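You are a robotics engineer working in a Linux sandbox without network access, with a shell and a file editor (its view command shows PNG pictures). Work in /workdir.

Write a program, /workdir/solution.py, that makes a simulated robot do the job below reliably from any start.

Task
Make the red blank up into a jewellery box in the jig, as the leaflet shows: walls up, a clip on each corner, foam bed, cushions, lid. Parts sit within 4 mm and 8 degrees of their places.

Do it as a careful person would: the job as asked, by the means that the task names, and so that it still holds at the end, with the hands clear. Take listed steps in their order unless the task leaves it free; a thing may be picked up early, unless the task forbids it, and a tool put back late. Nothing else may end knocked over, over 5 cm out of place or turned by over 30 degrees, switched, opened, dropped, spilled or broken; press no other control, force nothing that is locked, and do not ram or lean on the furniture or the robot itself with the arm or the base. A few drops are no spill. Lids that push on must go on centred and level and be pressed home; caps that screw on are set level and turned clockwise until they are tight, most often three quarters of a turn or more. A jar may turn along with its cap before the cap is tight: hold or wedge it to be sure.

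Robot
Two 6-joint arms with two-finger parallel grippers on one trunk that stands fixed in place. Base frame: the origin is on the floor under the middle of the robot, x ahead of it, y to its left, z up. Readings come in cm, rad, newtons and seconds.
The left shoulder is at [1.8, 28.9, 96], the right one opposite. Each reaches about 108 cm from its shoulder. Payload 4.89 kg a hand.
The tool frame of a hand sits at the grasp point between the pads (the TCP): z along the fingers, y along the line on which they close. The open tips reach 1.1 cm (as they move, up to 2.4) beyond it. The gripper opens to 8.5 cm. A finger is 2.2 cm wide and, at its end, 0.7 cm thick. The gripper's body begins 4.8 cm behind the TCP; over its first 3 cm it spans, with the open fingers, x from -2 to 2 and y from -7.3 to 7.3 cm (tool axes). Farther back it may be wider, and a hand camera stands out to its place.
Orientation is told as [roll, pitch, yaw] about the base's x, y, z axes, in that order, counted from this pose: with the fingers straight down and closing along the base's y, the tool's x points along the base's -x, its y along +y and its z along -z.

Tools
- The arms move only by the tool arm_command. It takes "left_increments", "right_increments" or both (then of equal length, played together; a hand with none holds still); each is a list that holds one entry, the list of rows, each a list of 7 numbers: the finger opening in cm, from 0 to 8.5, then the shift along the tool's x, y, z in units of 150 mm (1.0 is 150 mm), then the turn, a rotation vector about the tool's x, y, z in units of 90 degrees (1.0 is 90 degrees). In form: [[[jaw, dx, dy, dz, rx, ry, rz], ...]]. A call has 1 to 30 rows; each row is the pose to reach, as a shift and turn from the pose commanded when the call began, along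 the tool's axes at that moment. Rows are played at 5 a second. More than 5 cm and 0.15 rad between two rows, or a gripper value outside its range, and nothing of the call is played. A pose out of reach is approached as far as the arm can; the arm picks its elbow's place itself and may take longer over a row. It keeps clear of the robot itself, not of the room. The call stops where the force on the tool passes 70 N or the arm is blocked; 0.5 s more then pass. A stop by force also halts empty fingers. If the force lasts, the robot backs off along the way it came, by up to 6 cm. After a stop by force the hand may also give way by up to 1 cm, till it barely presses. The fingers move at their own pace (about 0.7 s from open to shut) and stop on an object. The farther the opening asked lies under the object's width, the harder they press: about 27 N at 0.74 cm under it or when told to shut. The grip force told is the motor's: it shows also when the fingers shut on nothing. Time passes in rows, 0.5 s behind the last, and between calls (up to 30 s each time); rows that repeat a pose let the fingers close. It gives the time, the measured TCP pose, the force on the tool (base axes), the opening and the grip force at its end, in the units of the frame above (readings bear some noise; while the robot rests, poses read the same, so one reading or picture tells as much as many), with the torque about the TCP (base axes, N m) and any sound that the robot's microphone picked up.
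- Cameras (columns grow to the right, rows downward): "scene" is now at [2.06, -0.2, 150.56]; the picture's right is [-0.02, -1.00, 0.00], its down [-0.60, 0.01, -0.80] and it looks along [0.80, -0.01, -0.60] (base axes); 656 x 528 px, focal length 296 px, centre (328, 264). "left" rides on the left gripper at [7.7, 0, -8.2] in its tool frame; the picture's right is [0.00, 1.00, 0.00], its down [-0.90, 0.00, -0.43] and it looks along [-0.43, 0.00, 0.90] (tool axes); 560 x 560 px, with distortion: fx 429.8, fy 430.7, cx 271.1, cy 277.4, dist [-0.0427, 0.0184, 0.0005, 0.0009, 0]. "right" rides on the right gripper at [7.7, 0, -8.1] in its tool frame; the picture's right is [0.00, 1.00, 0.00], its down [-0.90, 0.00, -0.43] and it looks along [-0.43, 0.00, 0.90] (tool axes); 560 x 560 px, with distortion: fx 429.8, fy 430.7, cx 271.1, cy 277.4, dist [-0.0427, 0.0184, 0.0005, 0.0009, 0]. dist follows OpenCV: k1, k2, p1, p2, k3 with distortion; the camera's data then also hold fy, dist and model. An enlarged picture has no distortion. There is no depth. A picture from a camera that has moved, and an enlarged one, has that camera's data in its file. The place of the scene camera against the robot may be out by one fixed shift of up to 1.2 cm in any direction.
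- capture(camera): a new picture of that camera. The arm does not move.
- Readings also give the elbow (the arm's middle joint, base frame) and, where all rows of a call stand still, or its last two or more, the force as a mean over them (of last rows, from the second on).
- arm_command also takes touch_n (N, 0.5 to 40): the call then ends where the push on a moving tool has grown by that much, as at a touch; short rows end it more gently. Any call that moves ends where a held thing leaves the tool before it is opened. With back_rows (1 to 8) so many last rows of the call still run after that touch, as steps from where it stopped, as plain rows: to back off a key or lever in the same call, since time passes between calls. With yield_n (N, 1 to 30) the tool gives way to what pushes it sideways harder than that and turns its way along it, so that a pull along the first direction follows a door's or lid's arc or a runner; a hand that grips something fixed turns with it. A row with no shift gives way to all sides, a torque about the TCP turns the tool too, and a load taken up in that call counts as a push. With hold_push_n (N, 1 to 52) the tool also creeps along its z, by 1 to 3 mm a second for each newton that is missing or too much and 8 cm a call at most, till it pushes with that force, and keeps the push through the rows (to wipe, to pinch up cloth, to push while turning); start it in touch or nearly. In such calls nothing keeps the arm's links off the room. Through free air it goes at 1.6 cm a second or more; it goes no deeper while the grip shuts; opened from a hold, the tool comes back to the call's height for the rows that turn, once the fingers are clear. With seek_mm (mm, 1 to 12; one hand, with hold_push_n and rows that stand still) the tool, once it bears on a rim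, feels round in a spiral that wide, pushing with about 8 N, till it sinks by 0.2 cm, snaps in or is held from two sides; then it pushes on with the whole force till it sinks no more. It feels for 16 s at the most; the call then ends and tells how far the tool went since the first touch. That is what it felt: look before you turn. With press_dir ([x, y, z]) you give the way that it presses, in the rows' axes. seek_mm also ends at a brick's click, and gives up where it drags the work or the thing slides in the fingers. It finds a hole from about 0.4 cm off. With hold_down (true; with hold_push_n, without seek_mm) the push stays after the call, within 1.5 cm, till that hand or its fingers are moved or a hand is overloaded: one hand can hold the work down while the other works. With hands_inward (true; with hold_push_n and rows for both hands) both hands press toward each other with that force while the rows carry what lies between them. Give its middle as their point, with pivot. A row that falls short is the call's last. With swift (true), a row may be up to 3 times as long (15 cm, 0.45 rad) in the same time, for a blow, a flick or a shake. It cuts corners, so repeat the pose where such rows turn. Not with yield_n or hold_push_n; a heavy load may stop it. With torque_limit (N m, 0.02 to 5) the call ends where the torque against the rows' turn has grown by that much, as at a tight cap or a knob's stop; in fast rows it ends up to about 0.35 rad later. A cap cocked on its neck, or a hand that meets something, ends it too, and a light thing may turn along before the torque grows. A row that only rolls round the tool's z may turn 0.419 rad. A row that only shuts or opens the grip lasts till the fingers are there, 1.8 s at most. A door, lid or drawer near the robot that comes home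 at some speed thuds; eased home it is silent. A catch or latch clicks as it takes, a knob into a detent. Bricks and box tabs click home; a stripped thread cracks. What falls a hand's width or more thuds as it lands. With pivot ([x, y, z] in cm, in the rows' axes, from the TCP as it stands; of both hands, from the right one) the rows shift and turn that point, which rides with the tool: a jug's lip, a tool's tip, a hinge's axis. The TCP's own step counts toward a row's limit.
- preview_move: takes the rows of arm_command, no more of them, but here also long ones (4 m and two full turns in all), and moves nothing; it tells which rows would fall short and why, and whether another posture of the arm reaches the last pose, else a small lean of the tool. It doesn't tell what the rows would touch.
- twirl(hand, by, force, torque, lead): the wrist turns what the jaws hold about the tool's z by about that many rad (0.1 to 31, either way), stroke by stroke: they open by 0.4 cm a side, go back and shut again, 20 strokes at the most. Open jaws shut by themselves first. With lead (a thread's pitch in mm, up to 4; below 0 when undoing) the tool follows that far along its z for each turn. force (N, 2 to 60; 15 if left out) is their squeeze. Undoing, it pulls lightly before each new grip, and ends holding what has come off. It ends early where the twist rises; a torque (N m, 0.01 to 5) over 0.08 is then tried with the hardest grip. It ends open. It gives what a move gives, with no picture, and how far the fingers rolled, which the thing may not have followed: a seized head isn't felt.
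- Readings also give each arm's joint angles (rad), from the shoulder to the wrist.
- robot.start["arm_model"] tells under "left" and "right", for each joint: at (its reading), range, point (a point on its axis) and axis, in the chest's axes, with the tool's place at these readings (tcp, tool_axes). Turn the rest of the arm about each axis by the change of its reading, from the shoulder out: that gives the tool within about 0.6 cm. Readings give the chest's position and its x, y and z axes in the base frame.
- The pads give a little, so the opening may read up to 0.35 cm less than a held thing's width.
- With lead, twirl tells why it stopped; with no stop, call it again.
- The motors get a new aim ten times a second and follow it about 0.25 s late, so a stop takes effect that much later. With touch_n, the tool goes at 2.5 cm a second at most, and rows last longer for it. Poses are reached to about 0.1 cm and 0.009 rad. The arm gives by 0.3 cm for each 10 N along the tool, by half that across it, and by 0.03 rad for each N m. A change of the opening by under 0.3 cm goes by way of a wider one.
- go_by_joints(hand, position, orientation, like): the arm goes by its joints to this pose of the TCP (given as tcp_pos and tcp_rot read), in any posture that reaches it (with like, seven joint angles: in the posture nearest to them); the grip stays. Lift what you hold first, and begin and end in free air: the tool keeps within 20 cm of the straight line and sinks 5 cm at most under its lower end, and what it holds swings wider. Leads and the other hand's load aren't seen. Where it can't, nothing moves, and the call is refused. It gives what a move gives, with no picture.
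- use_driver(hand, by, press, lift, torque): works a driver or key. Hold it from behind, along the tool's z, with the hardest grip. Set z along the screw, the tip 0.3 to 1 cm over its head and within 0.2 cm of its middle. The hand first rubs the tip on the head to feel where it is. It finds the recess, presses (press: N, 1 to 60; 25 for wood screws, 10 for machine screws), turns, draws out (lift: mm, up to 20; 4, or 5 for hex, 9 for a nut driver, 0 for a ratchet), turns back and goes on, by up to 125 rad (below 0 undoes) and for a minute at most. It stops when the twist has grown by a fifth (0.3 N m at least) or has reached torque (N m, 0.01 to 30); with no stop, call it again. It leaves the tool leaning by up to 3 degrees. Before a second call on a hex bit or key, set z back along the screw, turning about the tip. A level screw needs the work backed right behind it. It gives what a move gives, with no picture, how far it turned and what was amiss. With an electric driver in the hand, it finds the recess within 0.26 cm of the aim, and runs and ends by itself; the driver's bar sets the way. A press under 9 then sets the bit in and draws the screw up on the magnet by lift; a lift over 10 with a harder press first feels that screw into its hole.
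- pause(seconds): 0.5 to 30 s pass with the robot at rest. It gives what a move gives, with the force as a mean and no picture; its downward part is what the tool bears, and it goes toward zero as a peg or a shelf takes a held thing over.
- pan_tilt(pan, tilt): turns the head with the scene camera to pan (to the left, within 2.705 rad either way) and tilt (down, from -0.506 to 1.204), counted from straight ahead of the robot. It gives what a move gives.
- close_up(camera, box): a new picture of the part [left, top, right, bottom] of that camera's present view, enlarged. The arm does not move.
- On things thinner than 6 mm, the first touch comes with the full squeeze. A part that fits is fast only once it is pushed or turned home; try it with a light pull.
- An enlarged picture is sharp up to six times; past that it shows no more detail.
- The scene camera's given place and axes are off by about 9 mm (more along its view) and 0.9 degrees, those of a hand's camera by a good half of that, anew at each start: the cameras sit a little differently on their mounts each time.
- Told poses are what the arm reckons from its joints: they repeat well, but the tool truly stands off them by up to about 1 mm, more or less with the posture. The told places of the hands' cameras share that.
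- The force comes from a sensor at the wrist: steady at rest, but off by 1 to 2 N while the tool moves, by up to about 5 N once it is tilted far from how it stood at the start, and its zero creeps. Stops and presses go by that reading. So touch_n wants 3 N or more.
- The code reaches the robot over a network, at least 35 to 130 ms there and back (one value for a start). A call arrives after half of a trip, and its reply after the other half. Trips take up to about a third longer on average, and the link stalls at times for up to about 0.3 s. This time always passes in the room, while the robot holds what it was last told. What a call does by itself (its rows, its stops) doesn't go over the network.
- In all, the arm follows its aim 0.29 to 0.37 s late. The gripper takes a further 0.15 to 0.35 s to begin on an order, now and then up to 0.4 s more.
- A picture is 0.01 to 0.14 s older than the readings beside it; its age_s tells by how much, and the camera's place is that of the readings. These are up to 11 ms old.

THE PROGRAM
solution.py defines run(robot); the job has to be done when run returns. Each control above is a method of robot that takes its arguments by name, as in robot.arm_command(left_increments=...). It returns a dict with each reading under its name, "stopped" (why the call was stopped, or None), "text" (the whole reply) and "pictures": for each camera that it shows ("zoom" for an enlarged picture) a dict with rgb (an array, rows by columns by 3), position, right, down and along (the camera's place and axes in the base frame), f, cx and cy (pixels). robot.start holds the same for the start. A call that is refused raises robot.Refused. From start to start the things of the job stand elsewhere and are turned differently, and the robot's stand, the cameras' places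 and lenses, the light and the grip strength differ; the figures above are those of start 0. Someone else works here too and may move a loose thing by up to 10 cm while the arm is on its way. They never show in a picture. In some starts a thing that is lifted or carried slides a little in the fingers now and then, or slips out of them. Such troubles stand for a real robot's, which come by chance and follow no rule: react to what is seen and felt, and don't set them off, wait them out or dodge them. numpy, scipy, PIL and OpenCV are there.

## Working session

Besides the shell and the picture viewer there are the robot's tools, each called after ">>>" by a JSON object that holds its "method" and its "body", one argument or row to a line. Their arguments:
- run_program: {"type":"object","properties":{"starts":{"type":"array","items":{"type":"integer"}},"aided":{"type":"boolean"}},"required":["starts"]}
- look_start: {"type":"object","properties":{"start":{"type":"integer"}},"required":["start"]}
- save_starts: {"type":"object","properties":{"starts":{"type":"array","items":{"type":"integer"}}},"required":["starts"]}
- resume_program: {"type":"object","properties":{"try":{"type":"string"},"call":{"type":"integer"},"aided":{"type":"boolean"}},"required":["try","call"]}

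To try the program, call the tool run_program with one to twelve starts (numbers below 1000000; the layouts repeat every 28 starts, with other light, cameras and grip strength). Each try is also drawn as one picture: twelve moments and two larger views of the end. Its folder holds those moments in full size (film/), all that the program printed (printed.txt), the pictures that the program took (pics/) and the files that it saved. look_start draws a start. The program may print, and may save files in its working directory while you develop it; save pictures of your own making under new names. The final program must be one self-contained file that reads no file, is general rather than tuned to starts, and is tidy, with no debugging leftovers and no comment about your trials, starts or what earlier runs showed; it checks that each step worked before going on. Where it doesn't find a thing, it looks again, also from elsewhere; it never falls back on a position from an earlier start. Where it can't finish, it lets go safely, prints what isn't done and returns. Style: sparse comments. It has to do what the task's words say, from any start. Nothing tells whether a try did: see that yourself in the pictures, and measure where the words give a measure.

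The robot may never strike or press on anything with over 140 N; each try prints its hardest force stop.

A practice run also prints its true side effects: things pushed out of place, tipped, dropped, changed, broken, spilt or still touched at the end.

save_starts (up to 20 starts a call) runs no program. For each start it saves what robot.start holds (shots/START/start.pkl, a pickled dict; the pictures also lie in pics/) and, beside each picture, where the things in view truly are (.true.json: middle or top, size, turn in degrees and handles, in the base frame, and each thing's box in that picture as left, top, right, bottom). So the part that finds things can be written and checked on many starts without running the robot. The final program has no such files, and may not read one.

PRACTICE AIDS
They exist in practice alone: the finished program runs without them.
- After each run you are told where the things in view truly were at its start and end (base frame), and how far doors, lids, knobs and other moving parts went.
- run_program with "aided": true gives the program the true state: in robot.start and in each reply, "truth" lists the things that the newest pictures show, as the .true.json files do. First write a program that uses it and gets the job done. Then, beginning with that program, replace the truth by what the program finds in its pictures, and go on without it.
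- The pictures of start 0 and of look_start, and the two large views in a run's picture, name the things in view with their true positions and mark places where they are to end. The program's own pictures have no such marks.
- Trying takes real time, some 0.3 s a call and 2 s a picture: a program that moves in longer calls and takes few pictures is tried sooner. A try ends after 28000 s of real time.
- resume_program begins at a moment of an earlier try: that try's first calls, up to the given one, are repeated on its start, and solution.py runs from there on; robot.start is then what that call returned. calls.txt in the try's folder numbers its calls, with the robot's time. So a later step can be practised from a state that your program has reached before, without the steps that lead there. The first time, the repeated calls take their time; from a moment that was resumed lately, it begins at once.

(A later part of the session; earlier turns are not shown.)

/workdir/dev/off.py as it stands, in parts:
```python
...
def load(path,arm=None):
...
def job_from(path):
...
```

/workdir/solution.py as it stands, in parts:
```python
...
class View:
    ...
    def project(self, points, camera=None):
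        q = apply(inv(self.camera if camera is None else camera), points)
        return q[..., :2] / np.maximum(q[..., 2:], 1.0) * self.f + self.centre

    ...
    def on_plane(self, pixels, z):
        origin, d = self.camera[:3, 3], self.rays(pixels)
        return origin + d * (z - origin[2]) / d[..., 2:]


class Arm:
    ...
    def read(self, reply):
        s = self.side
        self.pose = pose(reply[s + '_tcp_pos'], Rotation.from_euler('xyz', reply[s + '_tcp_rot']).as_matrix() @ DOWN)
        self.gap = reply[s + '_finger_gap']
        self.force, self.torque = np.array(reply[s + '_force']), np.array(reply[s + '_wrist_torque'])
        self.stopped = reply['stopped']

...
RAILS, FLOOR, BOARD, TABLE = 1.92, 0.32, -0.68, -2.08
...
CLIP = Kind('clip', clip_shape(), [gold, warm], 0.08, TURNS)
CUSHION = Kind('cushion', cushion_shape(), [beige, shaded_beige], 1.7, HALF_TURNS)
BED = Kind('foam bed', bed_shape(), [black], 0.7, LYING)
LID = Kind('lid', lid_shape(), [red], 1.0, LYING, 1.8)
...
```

>>> {"method": "run_program", "body": {
  "starts": [321,316,338,339,341,342,343,345,350,351,352,353]
}}

```text
start 321: the program ran to its end; ended at 1296 s after 517 calls; force stops 1, the hardest at 70 N; side effects: none; picture: runs/030_start321/film.png
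truly, at the start (base frame, cm): red tray blank middle [79.2, 19.0, 77.1], turned -90.0 degrees; corner clip middle [73.6, -20.8, 75.2], turned 171.0 degrees; corner clip middle [86.7, -31.8, 75.2], turned -139.0 degrees; corner clip middle [95.6, -15.7, 74.0], turned 1.0 degrees; corner clip middle [69.3, 8.4, 75.2], turned 87.0 degrees; foam bed middle [79.2, -32.5, 75.2], turned -90.0 degrees; ring cushion middle [69.7, -0.5, 75.7], turned -148.0 degrees; ring cushion middle [84.9, -18.8, 75.7], turned -141.0 degrees; ribboned lid middle [83.6, 42.3, 76.0], turned 141.0 degrees; red tray blank near wall middle [72.7, 19.0, 77.1], turned to -0.0 degrees (shut 90.0, open 0.0); red tray blank left wall middle [79.2, 27.0, 77.1], turned to -0.0 degrees (shut 90.0, open 0.0); red tray blank right wall middle [79.2, 11.0, 77.1], turned to -0.0 degrees (shut 90.0, open 0.0); red tray blank far wall middle [85.7, 19.0, 77.1], turned to -0.0 degrees (shut 90.0, open 0.0); forming jig middle [81.2, -1.5, 75.7], turned -90.0 degrees; plywood board middle [79.2, 1.0, 75.0], turned -90.0 degrees
truly, at the end (base frame, cm): red tray blank middle [81.3, -1.5, 75.3], turned -90.0 degrees; corner clip middle [85.5, 4.3, 77.7], turned 0.0 degrees; ring cushion middle [81.2, 1.2, 76.7], turned 90.0 degrees; ribboned lid middle [81.2, -1.5, 79.0], turned -90.0 degrees; kitchen scale middle [30.0, -62.6, 72.9], turned 180.0 degrees; kitchen scale tare button middle [24.5, -54.0, 73.9], slid to -0.0 (shut 0.0, open 0.2)
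truly, parts that move: red tray blank near wall turns from 90 (shut) to 0 (open) degrees: -0 at the start, -0 to 89.5 on the way, 85.5 at the end; red tray blank left wall turns from 90 (shut) to 0 (open) degrees: -0 at the start, -0 to 88.7 on the way, 87.9 at the end; red tray blank right wall turns from 90 (shut) to 0 (open) degrees: -0 at the start, -0 to 89.5 on the way, 86.8 at the end; red tray blank far wall turns from 90 (shut) to 0 (open) degrees: -0 at the start, -0 to 90.8 on the way, 88.5 at the end; front right blank near short wall turns from 0 (shut) to 90 (open) degrees: 0 at the start, 0 to 0 on the way, 0 at the end; front right blank right long wall turns from 0 (shut) to 90 (open) degrees: 0 at the start, 0 to 0 on the way, 0 at the end; kitchen scale tare button slides from 0 (shut) to 2 (open) mm: -0 at the start, -0 to -0 on the way, -0 at the end; front left blank near short wall turns from 0 (shut) to 90 (open) degrees: 0 at the start, 0 to 0 on the way, 0 at the end
The box is made up.

start 316: the program ran to its end; ended at 1334 s after 529 calls; force stops 0; side effects: none; picture: runs/030_start316/film.png
truly, at the start (base frame, cm): red tray blank middle [84.2, 9.0, 77.1], turned -90.0 degrees; corner clip middle [75.6, -13.7, 75.2], turned 25.0 degrees; corner clip middle [97.1, -10.7, 74.6], turned 102.0 degrees; corner clip middle [72.9, -22.1, 74.1], turned -26.0 degrees; corner clip middle [95.0, -36.9, 75.2], turned 66.0 degrees; foam bed middle [78.1, -43.5, 75.2], turned -155.0 degrees; ring cushion middle [79.7, -30.5, 75.7], turned 100.0 degrees; ring cushion middle [99.3, -29.6, 75.8], turned -51.0 degrees; ribboned lid middle [90.2, 29.2, 76.1], turned -154.0 degrees; red tray blank near wall middle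 [77.7, 9.0, 77.1], turned to -0.0 degrees (shut 90.0, open 0.0); red tray blank left wall middle [84.2, 17.0, 77.1], turned to -0.0 degrees (shut 90.0, open 0.0)
truly, at the end (base frame, cm): red tray blank middle [86.3, -11.4, 75.3], turned -90.0 degrees; corner clip middle [81.9, -5.7, 77.7], turned 90.0 degrees; corner clip middle [90.5, -5.7, 77.7], turned 0.0 degrees; corner clip middle [90.5, -17.3, 77.7], turned -90.0 degrees; ribboned lid middle [86.2, -11.5, 79.0], turned 90.0 degrees; kitchen scale tare button middle [29.5, -64.0, 73.9], slid to -0.0 (shut 0.0, open 0.2); kitchen scale middle [35.0, -72.6, 72.9], turned 180.0 degrees
truly, parts that move: red tray blank near wall turns from 90 (shut) to 0 (open) degrees: -0 at the start, -0 to 89.9 on the way, 85.2 at the end; red tray blank left wall turns from 90 (shut) to 0 (open) degrees: -0 at the start, -0 to 90 on the way, 88.7 at the end; red tray blank right wall turns from 90 (shut) to 0 (open) degrees: -0 at the start, -0 to 89.3 on the way, 86 at the end; red tray blank far wall turns from 90 (shut) to 0 (open) degrees: -0 at the start, -0 to 90.3 on the way, 88.7 at the end; front right blank near short wall turns from 0 (shut) to 90 (open) degrees: 0 at the start, 0 to 0 on the way, 0 at the end; front right blank right long wall turns from 0 (shut) to 90 (open) degrees: 0 at the start, 0 to 0 on the way, 0 at the end; kitchen scale tare button slides from 0 (shut) to 2 (open) mm: -0 at the start, -0 to -0 on the way, -0 at the end; front left blank near short wall turns from 0 (shut) to 90 (open) degrees: 0 at the start, 0 to 0 on the way, 0 at the end
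The box is made up.

start 338: the program ran to its end; ended at 1206 s after 478 calls; force stops 0; side effects: none; picture: runs/030_start338/film.png
truly, at the start (base frame, cm): red tray blank middle [79.2, 9.0, 77.1], turned -90.0 degrees; corner clip middle [83.2, -23.0, 75.2], turned -160.0 degrees; corner clip middle [82.0, -30.2, 75.2], turned 90.0 degrees; corner clip middle [69.1, -46.8, 75.2], turned 30.0 degrees; corner clip middle [66.8, -9.8, 74.2], turned 136.0 degrees; foam bed middle [79.5, -47.8, 75.2], turned -158.0 degrees; ring cushion middle [68.9, -21.4, 75.7], turned 78.0 degrees; ring cushion middle [93.6, -22.6, 75.9], turned -70.0 degrees; ribboned lid middle [82.4, 35.9, 75.7], turned -97.0 degrees; red tray blank near wall middle [72.7, 9.0, 77.1], turned to -0.0 degrees (shut 90.0, open 0.0); red tray blank left wall middle [79.2, 17.0, 77.1], turned to -0.0 degrees (shut 90.0, open 0.0); red tray blank right wall middle [79.2, 1.0, 77.1], turned to -0.0 degrees (shut 90.0, open 0.0); red tray blank far wall middle [85.7, 9.0, 77.1], turned to -0.0 degrees (shut 90.0, open 0.0); plywood board middle [79.2, -9.0, 75.0], turned -90.0 degrees; front left blank near short wall middle [93.5, 20.6, 73.1], turned to 0.0 degrees (shut 0.0, open 90.0); forming jig middle [81.2, -11.5, 75.7], turned -90.0 degrees
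truly, at the end (base frame, cm): red tray blank middle [81.3, -11.5, 75.3], turned -90.0 degrees; corner clip middle [85.5, -5.8, 77.7], turned 1.0 degrees; ribboned lid middle [81.2, -11.5, 79.0], turned -90.0 degrees; kitchen scale middle [30.0, -72.6, 72.9], turned 180.0 degrees
truly, parts that move: red tray blank near wall turns from 90 (shut) to 0 (open) degrees: -0 at the start, -0 to 90 on the way, 85.9 at the end; red tray blank left wall turns from 90 (shut) to 0 (open) degrees: -0 at the start, -0 to 91.5 on the way, 89.2 at the end; red tray blank right wall turns from 90 (shut) to 0 (open) degrees: -0 at the start, -0 to 88 on the way, 85.6 at the end; red tray blank far wall turns from 90 (shut) to 0 (open) degrees: -0 at the start, -0 to 90.3 on the way, 88 at the end; front left blank near short wall turns from 0 (shut) to 90 (open) degrees: 0 at the start, 0 to 0 on the way, 0 at the end; front right blank near short wall turns from 0 (shut) to 90 (open) degrees: 0 at the start, 0 to 0 on the way, 0 at the end; front right blank right long wall turns from 0 (shut) to 90 (open) degrees: 0 at the start, 0 to 0 on the way, 0 at the end; kitchen scale tare button slides from 0 (shut) to 2 (open) mm: -0 at the start, -0 to -0 on the way, -0 at the end
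The box is made up.

start 339: the program ran to its end; ended at 1234 s after 483 calls; force stops 1, the hardest at 70 N; side effects: none; picture: runs/030_start339/film.png
truly, at the start (base frame, cm): red tray blank middle [74.2, 14.0, 77.1], turned -90.0 degrees; corner clip middle [81.2, -28.9, 75.2], turned 127.0 degrees; corner clip middle [71.3, -27.3, 75.2], turned -75.0 degrees; corner clip middle [86.8, -3.5, 74.2], turned -93.0 degrees; corner clip middle [82.2, -20.3, 75.2], turned 116.0 degrees; foam bed middle [72.3, -44.5, 75.2], turned -143.0 degrees; ring cushion middle [89.0, -26.0, 75.9], turned -44.0 degrees; ring cushion middle [86.8, -12.7, 75.9], turned 18.0 degrees; ribboned lid middle [68.7, 33.6, 76.1], turned -121.0 degrees; red tray blank near wall middle [67.7, 14.0, 77.1], turned to -0.0 degrees (shut 90.0, open 0.0); red tray blank right wall middle [74.2, 6.0, 77.1], turned to -0.0 degrees (shut 90.0, open 0.0); red tray blank left wall middle [74.2, 22.0, 77.1], turned to -0.0 degrees (shut 90.0, open 0.0); red tray blank far wall middle [80.7, 14.0, 77.1], turned to -0.0 degrees (shut 90.0, open 0.0); small packing box middle [95.5, -41.0, 76.5], turned -90.0 degrees; plywood board middle [74.2, -4.0, 75.0], turned -90.0 degrees; maroon box lid middle [94.0, -21.0, 73.8], turned -93.0 degrees
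truly, at the end (base frame, cm): red tray blank middle [76.3, -6.5, 75.3], turned -90.0 degrees; corner clip middle [71.9, -0.8, 77.7], turned 90.0 degrees; ring cushion middle [76.1, -3.9, 76.7], turned 90.0 degrees; ribboned lid middle [76.2, -6.6, 79.0], turned 90.0 degrees; kitchen scale middle [25.0, -67.6, 72.9], turned 180.0 degrees
truly, parts that move: red tray blank near wall turns from 90 (shut) to 0 (open) degrees: -0 at the start, -0 to 88.9 on the way, 85 at the end; red tray blank right wall turns from 90 (shut) to 0 (open) degrees: -0 at the start, -0 to 88.1 on the way, 85.8 at the end; red tray blank left wall turns from 90 (shut) to 0 (open) degrees: -0 at the start, -0 to 89.7 on the way, 89.1 at the end; red tray blank far wall turns from 90 (shut) to 0 (open) degrees: -0 at the start, -0 to 90.5 on the way, 89.1 at the end; front right blank near short wall turns from 0 (shut) to 90 (open) degrees: 0 at the start, 0 to 0 on the way, 0 at the end; front right blank right long wall turns from 0 (shut) to 90 (open) degrees: 0 at the start, 0 to 0 on the way, 0 at the end; front left blank near short wall turns from 0 (shut) to 90 (open) degrees: 0 at the start, 0 to 0 on the way, 0 at the end; front left blank left long wall turns from 0 (shut) to 90 (open) degrees: 0 at the start, 0 to 0 on the way, 0 at the end
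The box is made up.

start 341: the program ran to its end; ended at 1233 s after 483 calls; force stops 0; side effects: none; picture: runs/030_start341/film.png
truly, at the start (base frame, cm): red tray blank middle [79.2, 14.0, 77.1], turned -90.0 degrees; corner clip middle [87.1, -34.3, 75.2], turned 93.0 degrees; corner clip middle [69.0, -16.1, 75.2], turned -52.0 degrees; corner clip middle [92.4, -18.3, 74.4], turned 124.0 degrees; corner clip middle [71.0, -10.6, 75.2], turned 59.0 degrees; foam bed middle [79.2, -37.5, 75.2], turned -90.0 degrees; ring cushion middle [70.1, -39.1, 75.7], turned -14.0 degrees; ring cushion middle [76.8, -49.6, 74.8], turned 80.0 degrees; ribboned lid middle [74.4, 33.5, 76.1], turned 108.0 degrees; red tray blank near wall middle [72.7, 14.0, 77.1], turned to -0.0 degrees (shut 90.0, open 0.0); red tray blank left wall middle [79.2, 22.0, 77.1], turned to -0.0 degrees (shut 90.0, open 0.0); red tray blank right wall middle [79.2, 6.0, 77.1], turned to -0.0 degrees (shut 90.0, open 0.0); forming jig middle [81.2, -6.5, 75.7], turned -90.0 degrees
truly, at the end (base frame, cm): red tray blank middle [81.3, -6.5, 75.3], turned -90.0 degrees; corner clip middle [77.0, -0.8, 77.7], turned 90.0 degrees; corner clip middle [85.5, -12.3, 77.7], turned -90.0 degrees; ribboned lid middle [81.2, -6.5, 79.0], turned 90.0 degrees; kitchen scale middle [30.0, -67.6, 72.9], turned 180.0 degrees
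truly, parts that move: red tray blank near wall turns from 90 (shut) to 0 (open) degrees: -0 at the start, -0 to 89.9 on the way, 86.5 at the end; red tray blank left wall turns from 90 (shut) to 0 (open) degrees: -0 at the start, -0 to 88.8 on the way, 88.7 at the end; red tray blank right wall turns from 90 (shut) to 0 (open) degrees: -0 at the start, -0 to 87.7 on the way, 86.1 at the end; red tray blank far wall turns from 90 (shut) to 0 (open) degrees: -0 at the start, -0 to 90.4 on the way, 87.5 at the end; front right blank near short wall turns from 0 (shut) to 90 (open) degrees: 0 at the start, 0 to 0 on the way, 0 at the end; front right blank right long wall turns from 0 (shut) to 90 (open) degrees: 0 at the start, 0 to 0 on the way, 0 at the end; front left blank near short wall turns from 0 (shut) to 90 (open) degrees: 0 at the start, 0 to 0 on the way, 0 at the end; front left blank left long wall turns from 0 (shut) to 90 (open) degrees: 0 at the start, 0 to 0 on the way, 0 at the end
The box is made up.

start 342: the program ran to its end; ended at 1258 s after 495 calls; force stops 1, the hardest at 70 N; side effects: none; picture: runs/030_start342/film.png
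truly, at the start (base frame, cm): red tray blank middle [79.2, 9.0, 77.1], turned -90.0 degrees; corner clip middle [71.4, -13.4, 75.2], turned 136.0 degrees; corner clip middle [68.0, -27.1, 74.4], turned 71.0 degrees; corner clip middle [81.4, -45.9, 75.2], turned 137.0 degrees; corner clip middle [70.0, -44.9, 75.2], turned 150.0 degrees; foam bed middle [83.0, -33.3, 75.2], turned 94.0 degrees; ring cushion middle [92.9, -20.1, 76.0], turned 128.0 degrees; ring cushion middle [94.7, -29.6, 75.6], turned 133.0 degrees; ribboned lid middle [85.4, 26.8, 76.1], turned 171.0 degrees; red tray blank near wall middle [72.7, 9.0, 77.1], turned to -0.0 degrees (shut 90.0, open 0.0); red tray blank left wall middle [79.2, 17.0, 77.1], turned to -0.0 degrees (shut 90.0, open 0.0); red tray blank right wall middle [79.2, 1.0, 77.1], turned to -0.0 degrees (shut 90.0, open 0.0); red tray blank far wall middle [85.7, 9.0, 77.1], turned to -0.0 degrees (shut 90.0, open 0.0); plywood board middle [79.2, -9.0, 75.0], turned -90.0 degrees
truly, at the end (base frame, cm): red tray blank middle [81.3, -11.5, 75.3], turned -90.0 degrees; corner clip middle [76.9, -17.3, 77.7], turned 180.0 degrees; ribboned lid middle [81.2, -11.5, 79.0], turned 90.0 degrees; kitchen scale middle [30.0, -72.6, 72.9], turned 180.0 degrees
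truly, parts that move: red tray blank near wall turns from 90 (shut) to 0 (open) degrees: -0 at the start, -0 to 89.6 on the way, 85.4 at the end; red tray blank left wall turns from 90 (shut) to 0 (open) degrees: -0 at the start, -0 to 88.9 on the way, 87.8 at the end; red tray blank right wall turns from 90 (shut) to 0 (open) degrees: -0 at the start, -0 to 87.7 on the way, 86.8 at the end; red tray blank far wall turns from 90 (shut) to 0 (open) degrees: -0 at the start, -0 to 91 on the way, 88.7 at the end; front right blank near short wall turns from 0 (shut) to 90 (open) degrees: 0 at the start, 0 to 0 on the way, 0 at the end; front right blank right long wall turns from 0 (shut) to 90 (open) degrees: 0 at the start, 0 to 0 on the way, 0 at the end; front left blank near short wall turns from 0 (shut) to 90 (open) degrees: 0 at the start, 0 to 0 on the way, 0 at the end; front left blank left long wall turns from 0 (shut) to 90 (open) degrees: 0 at the start, 0 to 0 on the way, 0 at the end
The box is made up.

start 343: the program ran to its end; ended at 1236 s after 500 calls; force stops 0; side effects: none; picture: runs/030_start343/film.png
truly, at the start (base frame, cm): red tray blank middle [79.2, 4.0, 77.1], turned -90.0 degrees; corner clip middle [69.3, -51.0, 75.2], turned -63.0 degrees; corner clip middle [93.7, -23.5, 73.8], turned 178.0 degrees; corner clip middle [83.9, -33.9, 75.2], turned -120.0 degrees; corner clip middle [77.8, -28.7, 75.2], turned -160.0 degrees; foam bed middle [79.1, -49.6, 75.2], turned 113.0 degrees; ring cushion middle [95.9, -7.3, 75.0], turned 90.0 degrees; ring cushion middle [94.9, -37.7, 75.6], turned -132.0 degrees; ribboned lid middle [75.4, 25.8, 76.1], turned -111.0 degrees; red tray blank near wall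 middle [72.7, 4.0, 77.1], turned to -0.0 degrees (shut 90.0, open 0.0); red tray blank left wall middle [79.2, 12.0, 77.1], turned to -0.0 degrees (shut 90.0, open 0.0)
truly, at the end (base frame, cm): red tray blank middle [81.3, -16.5, 75.3], turned -90.0 degrees; ring cushion middle [81.2, -13.7, 76.7], turned 90.0 degrees; ribboned lid middle [81.2, -16.5, 79.0], turned -90.0 degrees
truly, parts that move: red tray blank near wall turns from 90 (shut) to 0 (open) degrees: -0 at the start, -0 to 89.6 on the way, 85.9 at the end; red tray blank left wall turns from 90 (shut) to 0 (open) degrees: -0 at the start, -0 to 90.3 on the way, 87.6 at the end; red tray blank right wall turns from 90 (shut) to 0 (open) degrees: -0 at the start, -0 to 91.1 on the way, 87.3 at the end; red tray blank far wall turns from 90 (shut) to 0 (open) degrees: -0 at the start, -0 to 89.5 on the way, 88.1 at the end; front right blank near short wall turns from 0 (shut) to 90 (open) degrees: 0 at the start, 0 to 0 on the way, 0 at the end; front right blank right long wall turns from 0 (shut) to 90 (open) degrees: -0 at the start, -0 to -0 on the way, -0 at the end; front right blank left long wall turns from 0 (shut) to 90 (open) degrees: 0 at the start, 0 to 0 on the way, 0 at the end; front left blank near short wall turns from 0 (shut) to 90 (open) degrees: 0 at the start, 0 to 0 on the way, 0 at the end
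The box is made up.

start 345: the program ran to its end; ended at 1124 s after 461 calls; force stops 0; side effects: none; picture: runs/030_start345/film.png
truly, at the start (base frame, cm): red tray blank middle [84.2, 14.0, 77.1], turned -90.0 degrees; corner clip middle [76.9, -30.7, 75.2], turned -164.0 degrees; corner clip middle [71.4, -21.5, 73.8], turned 171.0 degrees; corner clip middle [75.1, 5.5, 75.2], turned 151.0 degrees; corner clip middle [87.1, -27.0, 75.2], turned 30.0 degrees; foam bed middle [87.9, -36.7, 75.2], turned -18.0 degrees; ring cushion middle [102.5, -23.9, 75.2], turned -150.0 degrees; ring cushion middle [74.3, -39.0, 75.7], turned -140.0 degrees; ribboned lid middle [79.9, 37.0, 76.0], turned -21.0 degrees; red tray blank near wall middle [77.7, 14.0, 77.1], turned to -0.0 degrees (shut 90.0, open 0.0); red tray blank left wall middle [84.2, 22.0, 77.1], turned to -0.0 degrees (shut 90.0, open 0.0); red tray blank right wall middle [84.2, 6.0, 77.1], turned to -0.0 degrees (shut 90.0, open 0.0)
truly, at the end (base frame, cm): red tray blank middle [86.3, -6.5, 75.3], turned -90.0 degrees; corner clip middle [81.9, -0.7, 77.7], turned 90.0 degrees; ribboned lid middle [86.2, -6.5, 79.0], turned 90.0 degrees; kitchen scale tare button middle [29.5, -59.0, 73.9], slid to -0.0 (shut 0.0, open 0.2); kitchen scale middle [35.0, -67.6, 72.9], turned 180.0 degrees
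truly, parts that move: red tray blank near wall turns from 90 (shut) to 0 (open) degrees: -0 at the start, -0 to 91.3 on the way, 85.5 at the end; red tray blank left wall turns from 90 (shut) to 0 (open) degrees: -0 at the start, -0 to 89.6 on the way, 87.2 at the end; red tray blank right wall turns from 90 (shut) to 0 (open) degrees: -0 at the start, -0 to 89.8 on the way, 87.6 at the end; red tray blank far wall turns from 90 (shut) to 0 (open) degrees: -0 at the start, -0 to 89.6 on the way, 88.4 at the end; front right blank near short wall turns from 0 (shut) to 90 (open) degrees: 0 at the start, 0 to 0 on the way, 0 at the end; front right blank right long wall turns from 0 (shut) to 90 (open) degrees: 0 at the start, 0 to 0 on the way, 0 at the end; front left blank near short wall turns from 0 (shut) to 90 (open) degrees: 0 at the start, 0 to 0 on the way, 0 at the end; front left blank left long wall turns from 0 (shut) to 90 (open) degrees: 0 at the start, 0 to 0 on the way, 0 at the end
The box is made up.

start 350: the program ran to its end; ended at 1187 s after 467 calls; force stops 0; side effects: none; picture: runs/030_start350/film.png
truly, at the start (base frame, cm): red tray blank middle [79.2, 9.0, 77.1], turned -90.0 degrees; corner clip middle [78.2, -40.9, 75.2], turned -92.0 degrees; corner clip middle [66.6, -9.9, 73.8], turned 127.0 degrees; corner clip middle [90.6, -34.3, 75.2], turned 91.0 degrees; corner clip middle [86.2, -22.9, 75.2], turned 163.0 degrees; foam bed middle [81.6, -52.3, 74.9], turned -52.0 degrees; ring cushion middle [93.2, -17.3, 76.1], turned -107.0 degrees; ring cushion middle [84.6, -29.7, 75.7], turned 8.0 degrees; ribboned lid middle [88.3, 28.1, 75.9], turned 156.0 degrees; red tray blank near wall middle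 [72.7, 9.0, 77.1], turned to -0.0 degrees (shut 90.0, open 0.0); red tray blank left wall middle [79.2, 17.0, 77.1], turned to -0.0 degrees (shut 90.0, open 0.0); red tray blank right wall middle [79.2, 1.0, 77.1], turned to -0.0 degrees (shut 90.0, open 0.0); red tray blank far wall middle [85.7, 9.0, 77.1], turned to -0.0 degrees (shut 90.0, open 0.0); forming jig middle [81.2, -11.5, 75.7], turned -90.0 degrees; plywood board middle [79.2, -9.0, 75.0], turned -90.0 degrees
truly, at the end (base frame, cm): red tray blank middle [81.3, -11.5, 75.3], turned -90.0 degrees; corner clip middle [85.5, -17.3, 77.7], turned -90.0 degrees; ribboned lid middle [81.2, -11.5, 79.0], turned 90.0 degrees; kitchen scale middle [30.0, -72.6, 72.9], turned 180.0 degrees
truly, parts that move: red tray blank near wall turns from 90 (shut) to 0 (open) degrees: -0 at the start, -0 to 89.5 on the way, 84.8 at the end; red tray blank left wall turns from 90 (shut) to 0 (open) degrees: -0 at the start, -0 to 90.5 on the way, 88.5 at the end; red tray blank right wall turns from 90 (shut) to 0 (open) degrees: -0 at the start, -0 to 88.4 on the way, 86.2 at the end; red tray blank far wall turns from 90 (shut) to 0 (open) degrees: -0 at the start, -0 to 90 on the way, 89.2 at the end; front right blank near short wall turns from 0 (shut) to 90 (open) degrees: 0 at the start, 0 to 0 on the way, 0 at the end; front right blank right long wall turns from 0 (shut) to 90 (open) degrees: 0 at the start, 0 to 0 on the way, 0 at the end; front left blank near short wall turns from 0 (shut) to 90 (open) degrees: 0 at the start, 0 to 0 on the way, 0 at the end; front left blank left long wall turns from 0 (shut) to 90 (open) degrees: 0 at the start, 0 to 0 on the way, 0 at the end
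The box is made up.

start 351: the program ran to its end; ended at 1240 s after 485 calls; force stops 0; side effects: none; picture: runs/030_start351/film.png
truly, at the start (base frame, cm): red tray blank middle [84.2, 19.0, 77.1], turned -90.0 degrees; corner clip middle [85.9, -30.1, 75.2], turned -74.0 degrees; corner clip middle [79.3, -30.0, 75.2], turned -8.0 degrees; corner clip middle [73.4, 1.4, 75.2], turned 140.0 degrees; corner clip middle [98.5, -19.2, 74.7], turned -9.0 degrees; foam bed middle [81.9, -41.1, 75.1], turned -115.0 degrees; ring cushion middle [79.0, -17.3, 75.7], turned 72.0 degrees; ring cushion middle [92.4, -29.7, 75.7], turned 88.0 degrees; ribboned lid middle [80.8, 43.6, 76.0], turned 112.0 degrees; red tray blank near wall middle [77.7, 19.0, 77.1], turned to -0.0 degrees (shut 90.0, open 0.0); red tray blank left wall middle [84.2, 27.0, 77.1], turned to -0.0 degrees (shut 90.0, open 0.0); red tray blank right wall middle [84.2, 11.0, 77.1], turned to -0.0 degrees (shut 90.0, open 0.0)
truly, at the end (base frame, cm): red tray blank middle [86.3, -1.5, 75.3], turned -90.0 degrees; corner clip middle [90.5, -7.3, 77.7], turned -90.0 degrees; ribboned lid middle [86.2, -1.5, 79.0], turned 90.0 degrees; kitchen scale tare button middle [29.5, -54.0, 73.9], slid to -0.0 (shut 0.0, open 0.2); kitchen scale middle [35.0, -62.6, 72.9], turned 180.0 degrees
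truly, parts that move: red tray blank near wall turns from 90 (shut) to 0 (open) degrees: -0 at the start, -0 to 90.4 on the way, 85.1 at the end; red tray blank left wall turns from 90 (shut) to 0 (open) degrees: -0 at the start, -0 to 90.2 on the way, 89 at the end; red tray blank right wall turns from 90 (shut) to 0 (open) degrees: -0 at the start, -0 to 88 on the way, 85.6 at the end; red tray blank far wall turns from 90 (shut) to 0 (open) degrees: -0 at the start, -0 to 90.7 on the way, 88.9 at the end; front right blank near short wall turns from 0 (shut) to 90 (open) degrees: 0 at the start, 0 to 0 on the way, 0 at the end; front right blank right long wall turns from 0 (shut) to 90 (open) degrees: 0 at the start, 0 to 0 on the way, 0 at the end; kitchen scale tare button slides from 0 (shut) to 2 (open) mm: -0 at the start, -0 to -0 on the way, -0 at the end; front left blank near short wall turns from 0 (shut) to 90 (open) degrees: 0 at the start, 0 to 0 on the way, 0 at the end
The box is made up.

start 352: the program ran to its end; ended at 1291 s after 514 calls; force stops 1, the hardest at 70 N; side effects: none; picture: runs/030_start352/film.png
truly, at the start (base frame, cm): red tray blank middle [79.2, 19.0, 77.1], turned -90.0 degrees; corner clip middle [95.2, -21.4, 74.1], turned -162.0 degrees; corner clip middle [83.7, -37.3, 75.2], turned -29.0 degrees; corner clip middle [89.0, -33.9, 75.2], turned 104.0 degrees; corner clip middle [84.2, -14.0, 75.2], turned -115.0 degrees; foam bed middle [73.2, -35.4, 75.2], turned -173.0 degrees; ring cushion middle [72.4, -14.9, 75.7], turned 18.0 degrees; ring cushion middle [69.3, -6.8, 75.7], turned -108.0 degrees; ribboned lid middle [78.1, 45.0, 75.8], turned -88.0 degrees; red tray blank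 near wall middle [72.7, 19.0, 77.1], turned to -0.0 degrees (shut 90.0, open 0.0); red tray blank left wall middle [79.2, 27.0, 77.1], turned to -0.0 degrees (shut 90.0, open 0.0); red tray blank right wall middle [79.2, 11.0, 77.1], turned to -0.0 degrees (shut 90.0, open 0.0); red tray blank far wall middle [85.7, 19.0, 77.1], turned to -0.0 degrees (shut 90.0, open 0.0); forming jig middle [81.2, -1.5, 75.7], turned -90.0 degrees; plywood board middle [79.2, 1.0, 75.0], turned -90.0 degrees
truly, at the end (base frame, cm): red tray blank middle [81.3, -1.5, 75.3], turned -90.0 degrees; ring cushion middle [81.2, -4.2, 76.7], turned -89.0 degrees; ribboned lid middle [81.2, -1.5, 79.0], turned -90.0 degrees; kitchen scale middle [30.0, -62.6, 72.9], turned 180.0 degrees
truly, parts that move: red tray blank near wall turns from 90 (shut) to 0 (open) degrees: -0 at the start, -0 to 89.3 on the way, 85.4 at the end; red tray blank left wall turns from 90 (shut) to 0 (open) degrees: -0 at the start, -0 to 88.7 on the way, 86.9 at the end; red tray blank right wall turns from 90 (shut) to 0 (open) degrees: -0 at the start, -0 to 90.7 on the way, 87.8 at the end; red tray blank far wall turns from 90 (shut) to 0 (open) degrees: -0 at the start, -0 to 90 on the way, 88.7 at the end; front right blank near short wall turns from 0 (shut) to 90 (open) degrees: 0 at the start, 0 to 0 on the way, 0 at the end; front right blank right long wall turns from 0 (shut) to 90 (open) degrees: 0 at the start, 0 to 0 on the way, 0 at the end; front left blank near short wall turns from 0 (shut) to 90 (open) degrees: 0 at the start, 0 to 0 on the way, 0 at the end; front left blank left long wall turns from 0 (shut) to 90 (open) degrees: 0 at the start, 0 to 0 on the way, 0 at the end
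The box is made up.

start 353: the program ran to its end; ended at 2009 s after 749 calls; force stops 0; side effects: none; picture: runs/030_start353/film.png
truly, at the start (base frame, cm): red tray blank middle [79.2, 14.0, 77.1], turned -90.0 degrees; corner clip middle [95.6, -23.8, 74.0], turned 19.0 degrees; corner clip middle [68.1, -31.2, 74.4], turned -177.0 degrees; corner clip middle [80.6, -18.2, 75.2], turned 104.0 degrees; corner clip middle [90.7, -17.2, 74.1], turned 20.0 degrees; foam bed middle [80.4, -40.8, 75.2], turned 83.0 degrees; ring cushion middle [67.9, -12.7, 75.7], turned 168.0 degrees; ring cushion middle [88.5, -23.9, 75.7], turned 161.0 degrees; ribboned lid middle [76.6, 36.9, 76.1], turned 2.0 degrees; red tray blank near wall middle [72.7, 14.0, 77.1], turned to -0.0 degrees (shut 90.0, open 0.0); red tray blank left wall middle [79.2, 22.0, 77.1], turned to -0.0 degrees (shut 90.0, open 0.0); forming jig middle [81.2, -6.5, 75.7], turned -90.0 degrees; plywood board middle [79.2, -4.0, 75.0], turned -90.0 degrees; red tray blank right wall middle [79.2, 6.0, 77.1], turned to -0.0 degrees (shut 90.0, open 0.0); red tray blank far wall middle [85.7, 14.0, 77.1], turned to -0.0 degrees (shut 90.0, open 0.0)
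truly, at the end (base frame, cm): red tray blank middle [81.3, -6.5, 75.3], turned -90.0 degrees; ribboned lid middle [81.2, -6.5, 79.0], turned -90.0 degrees; kitchen scale middle [30.0, -67.6, 72.9], turned 180.0 degrees
truly, parts that move: red tray blank near wall turns from 90 (shut) to 0 (open) degrees: -0 at the start, -0 to 89.6 on the way, 86.2 at the end; red tray blank left wall turns from 90 (shut) to 0 (open) degrees: -0 at the start, -0 to 89.2 on the way, 88.7 at the end; red tray blank right wall turns from 90 (shut) to 0 (open) degrees: -0 at the start, -0 to 87.8 on the way, 86.2 at the end; red tray blank far wall turns from 90 (shut) to 0 (open) degrees: -0 at the start, -0 to 89.9 on the way, 87.8 at the end; front right blank near short wall turns from 0 (shut) to 90 (open) degrees: 0 at the start, 0 to 0 on the way, 0 at the end; front right blank right long wall turns from 0 (shut) to 90 (open) degrees: 0 at the start, 0 to 0 on the way, 0 at the end; front left blank near short wall turns from 0 (shut) to 90 (open) degrees: 0 at the start, 0 to 0 on the way, 0 at the end; front left blank left long wall turns from 0 (shut) to 90 (open) degrees: 0 at the start, 0 to 0 on the way, 0 at the end
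The box is made up.
```

```bash
cd /workdir; cat > dev/t95.py <<'E'
import cv2,numpy as np,glob,json,os,sys
run='/workdir/runs/'+sys.argv[1]
lo,hi=(int(sys.argv[2]),int(sys.argv[3])) if len(sys.argv)>3 else (0,10**6)
fs=sorted(glob.glob(run+'/pics/*_zoom.png'),key=lambda f:int(os.path.basename(f).split('_')[0]))
ims=[]; size=int(sys.argv[4]) if len(sys.argv)>4 else 100; cols=1700//size
for f in fs:
    n=int(os.path.basename(f).split('_')[0])
    if not lo<=n<=hi: continue
    im=cv2.resize(cv2.imread(f),(size,size),interpolation=cv2.INTER_AREA)
    cv2.putText(im,str(n),(2,12),0,0.42,(0,255,255),1); ims.append(im)
while len(ims)%cols: ims.append(ims[0]*0)
cv2.imwrite('/workdir/v/a.png',np.vstack([np.hstack(ims[i:i+cols]) for i in range(0,len(ims),cols)]))
E
python3 dev/t95.py 030_start353
```

```text
(no output)
```

View /workdir/v/a.png

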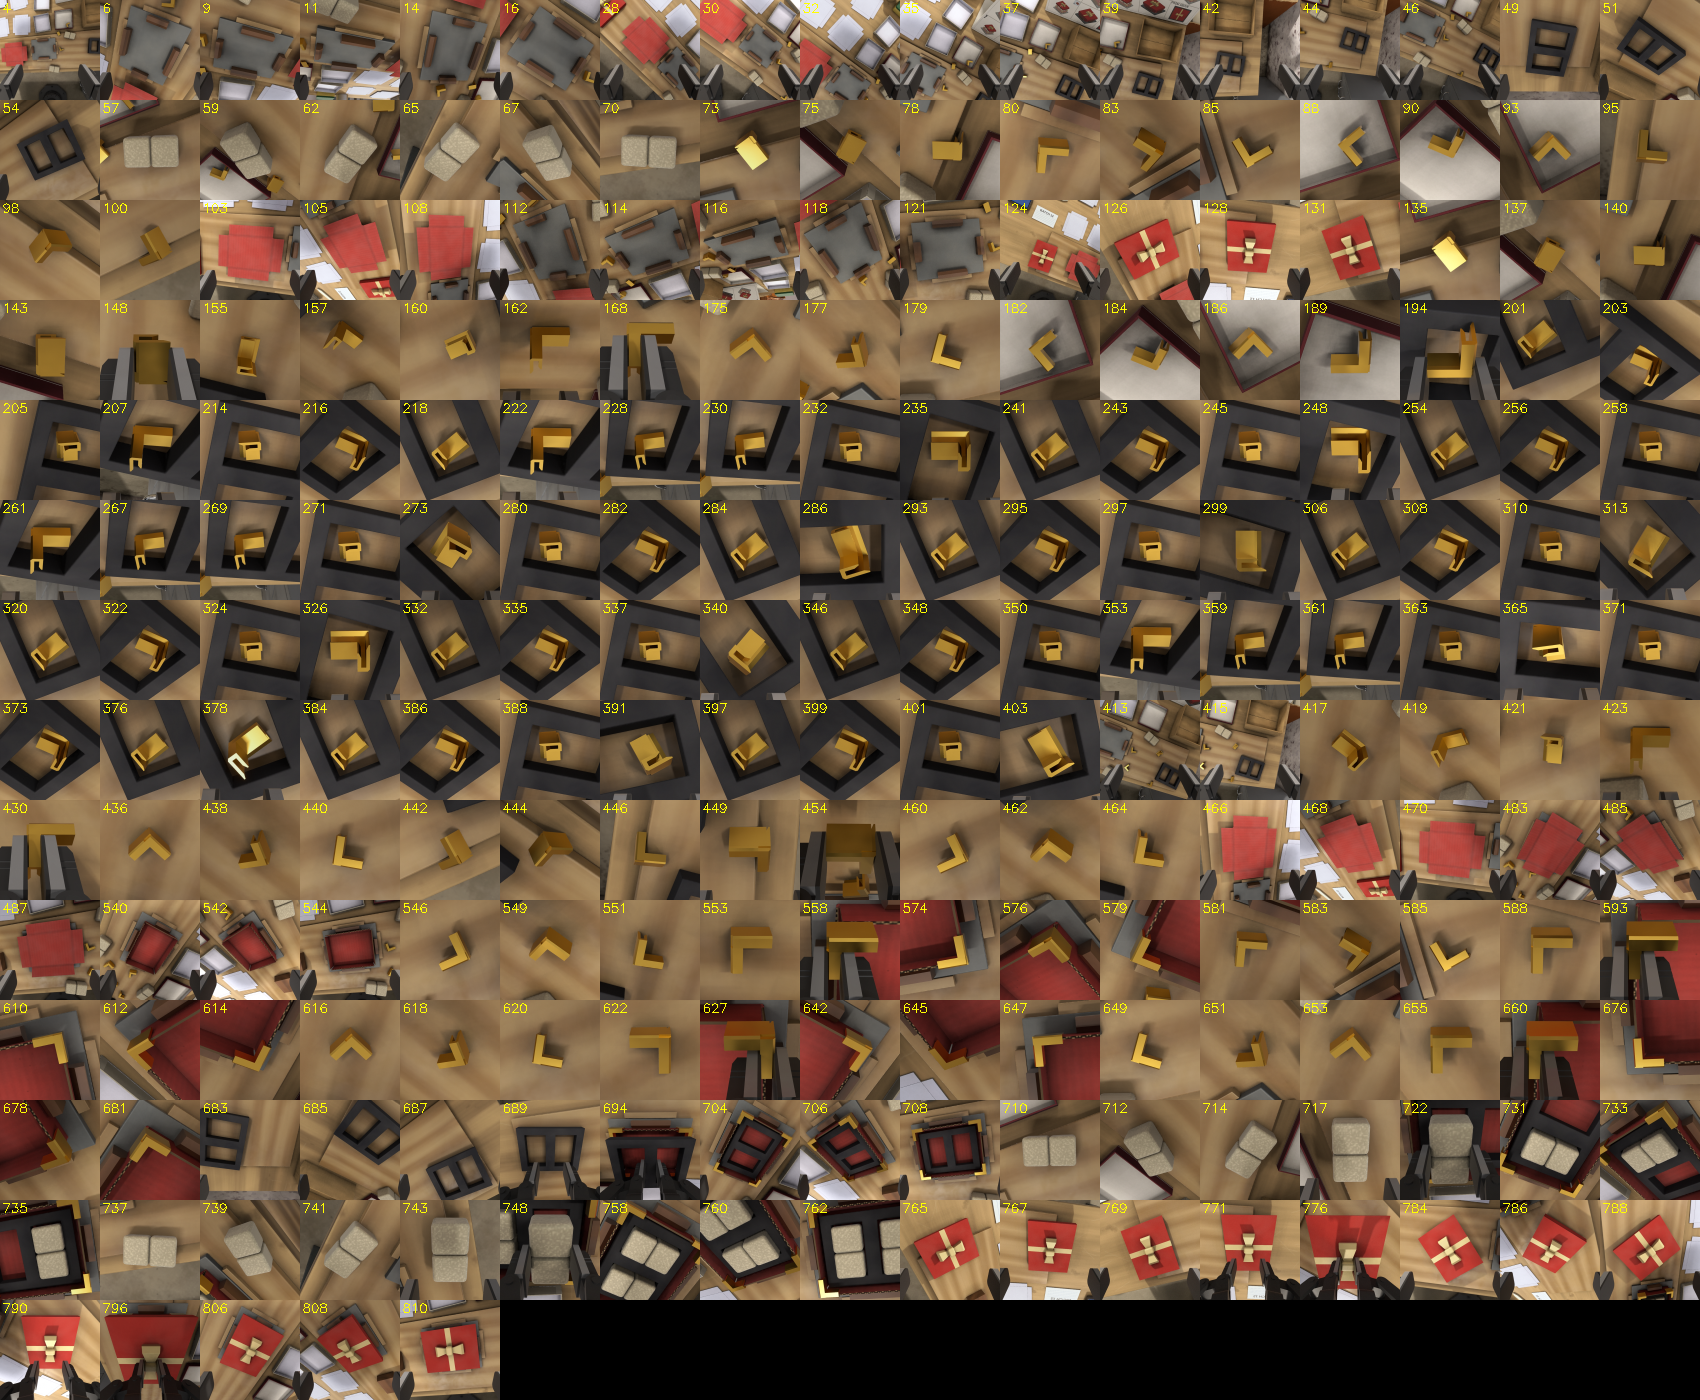

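```bash
cd /workdir/dev; rm -rf ../dev_backup_030; mkdir ../dev_backup_030; cp c?_*.py ../solution.py ../dev_backup_030/; cat > t96.py <<'E'
exec(open('off.py').read())
for run in sorted(glob.glob('/workdir/runs/02[46]_*')):
    job=job_from(glob.glob(run+'/*_survey.ckp')[0]); d=load(glob.glob(run+'/*_survey.pkl')[0])
    arm=d['views'][0].arm; arm.balance=d['balance']; out=[]
    for k in (0,1,7,8):
        view=d['views'][k]; point=view.on_plane(view.centre,job.J[2,3]+BOARD); row=[]
        for kind in (BED,CUSHION,CLIP,LID):
            mask,scale=kind.mask(view,kind.colours[0],point,job.on_table,job.parts)
            mask&=cv2.circle(np.zeros_like(mask),tuple(view.project(point).astype(int).tolist()),int(7*scale),1,-1)
            m2,_=kind.mask(view,kind.colours[0],point,job.on_table,[])
            m2&=cv2.circle(np.zeros_like(mask),tuple(view.project(point).astype(int).tolist()),int(7*scale),1,-1)
            row.append('%.1f/%.0f'%(mask.sum()/scale**2,m2.sum()/scale**2))
        out.append(' '.join(row))
    print(run[-3:],' | '.join(out))
E
python3 t96.py
```

```text
121 0.0/0 0.0/0 0.0/0 0.0/143 | 0.0/0 0.0/0 0.0/0 0.0/0 | 0.0/21 0.0/10 0.0/0 0.0/0 | 0.0/0 0.0/0 0.0/1 0.0/0
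126 0.0/0 0.0/0 0.0/0 0.0/142 | 0.0/0 0.0/0 0.0/0 0.0/0 | 0.0/13 0.0/0 0.0/3 0.0/0 | 0.0/0 0.0/0 0.0/0 0.0/0
127 0.0/0 0.0/0 0.0/0 0.0/141 | 0.0/0 0.0/0 0.0/0 0.0/0 | 0.0/19 0.0/0 0.0/6 0.0/0 | 0.0/0 0.0/26 0.0/0 0.0/0
130 0.0/0 0.0/0 0.0/0 0.0/143 | 0.0/0 0.0/0 0.0/0 0.0/0 | 0.0/9 0.0/0 0.0/2 0.0/0 | 0.0/0 0.0/0 0.0/3 0.0/0
132 0.0/0 0.0/0 0.0/0 0.0/143 | 0.0/0 0.0/0 0.1/4 0.0/0 | 0.0/15 0.0/0 0.0/0 0.0/0 | 0.0/0 0.0/0 0.0/0 0.0/0
137 0.0/0 0.0/0 0.0/0 0.0/142 | 0.0/0 0.0/0 0.0/0 0.0/0 | 0.0/37 0.0/0 0.0/1 0.0/0 | 0.0/0 0.0/26 0.0/0 0.0/0
151 0.0/0 0.0/0 0.0/0 0.0/141 | 0.0/0 0.0/0 0.0/0 0.0/0 | 0.0/38 0.0/0 0.1/2 0.0/0 | 0.0/0 0.0/0 0.1/4 0.0/0
152 0.0/0 0.0/0 0.0/0 0.0/141 | 0.0/0 0.0/0 0.0/0 0.0/0 | 0.0/21 0.0/8 0.0/4 0.0/0 | 0.0/0 0.0/0 0.0/0 0.0/0
153 0.0/0 0.0/0 0.0/0 0.0/142 | 0.0/0 0.0/8 0.0/0 0.0/0 | 0.0/37 0.0/0 0.0/0 0.0/0 | 0.0/0 0.0/2 0.1/4 0.0/0
159 0.0/0 0.0/0 0.0/0 0.0/142 | 0.0/0 0.0/0 0.0/1 0.0/0 | 0.0/27 0.0/8 0.0/0 0.0/0 | 0.0/0 0.0/0 0.0/3 0.0/0
161 0.0/0 0.0/0 0.0/0 0.0/142 | 0.0/0 0.0/3 0.0/0 0.0/0 | 0.0/17 0.0/0 0.0/0 0.0/0 | 0.0/0 0.0/0 0.0/0 0.0/0
187 0.0/0 0.0/0 0.0/0 0.0/143 | 0.0/0 0.0/0 0.0/0 0.0/0 | 0.0/25 0.0/8 0.0/0 0.0/0 | 0.0/0 0.0/0 0.0/3 0.0/0
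196 0.0/0 0.0/0 0.0/0 0.0/141 | 0.0/0 0.0/0 0.0/2 0.0/0 | 0.0/44 0.0/0 0.0/0 0.0/0 | 0.0/0 0.0/4 0.0/4 0.0/0
200 0.0/0 0.0/0 0.0/0 0.0/140 | 0.0/0 0.0/0 0.0/0 0.0/0 | 0.0/24 0.0/0 0.0/0 0.0/0 | 0.0/0 0.0/8 0.0/0 0.0/0
201 0.0/0 0.0/0 0.0/0 0.0/139 | 0.0/0 0.0/0 0.0/0 0.0/0 | 0.0/41 0.0/12 0.0/0 0.0/0 | 0.0/0 0.0/0 0.0/0 0.0/0
202 0.0/0 0.0/0 0.0/0 0.0/141 | 0.0/0 0.0/0 0.0/0 0.0/0 | 0.0/4 0.0/0 0.6/5 0.0/0 | 0.0/10 0.0/0 0.0/0 0.0/0
204 0.0/0 0.0/0 0.0/0 0.0/144 | 0.0/0 0.0/0 0.0/0 0.0/0 | 0.0/41 0.0/0 0.0/0 0.0/0 | 0.0/0 0.0/24 0.0/0 0.0/0
206 0.0/0 0.0/0 0.0/0 0.0/142 | 0.0/0 0.0/0 0.1/3 0.0/0 | 0.0/36 0.0/0 0.0/0 0.0/0 | 0.0/0 0.0/18 0.0/0 0.0/0
215 0.0/0 0.0/0 0.0/0 0.0/141 | 0.0/0 0.0/0 0.0/0 0.0/0 | 0.0/26 0.0/8 0.0/0 0.0/0 | 0.0/0 0.0/0 0.0/3 0.0/0
218 0.0/0 0.0/0 0.0/0 0.0/144 | 0.0/0 0.0/0 0.0/0 0.0/0 | 0.0/48 0.0/0 0.0/0 0.0/0 | 0.0/0 0.0/12 0.0/3 0.0/0
219 0.0/0 0.0/0 0.0/0 0.0/142 | 0.0/0 0.0/0 0.0/2 0.0/0 | 0.0/40 0.0/0 0.0/0 0.0/0 | 0.0/0 0.0/0 0.1/3 0.0/0
220 0.0/0 0.0/0 0.0/0 0.0/140 | 0.0/0 0.0/0 0.0/0 0.0/0 | 0.0/19 0.0/0 0.0/0 0.0/0 | 0.0/0 0.0/0 0.2/3 0.0/0
223 0.0/0 0.0/0 0.0/0 0.0/142 | 0.0/0 0.0/0 0.0/0 0.0/0 | 0.0/37 0.0/0 0.0/0 0.0/0 | 0.0/0 0.0/0 0.0/3 0.0/0
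243 0.0/0 0.0/0 0.0/0 0.0/142 | 0.0/0 0.0/0 0.0/1 0.0/0 | 0.0/26 0.0/8 0.0/0 0.0/0 | 0.0/0 0.0/0 0.0/3 0.0/0
```

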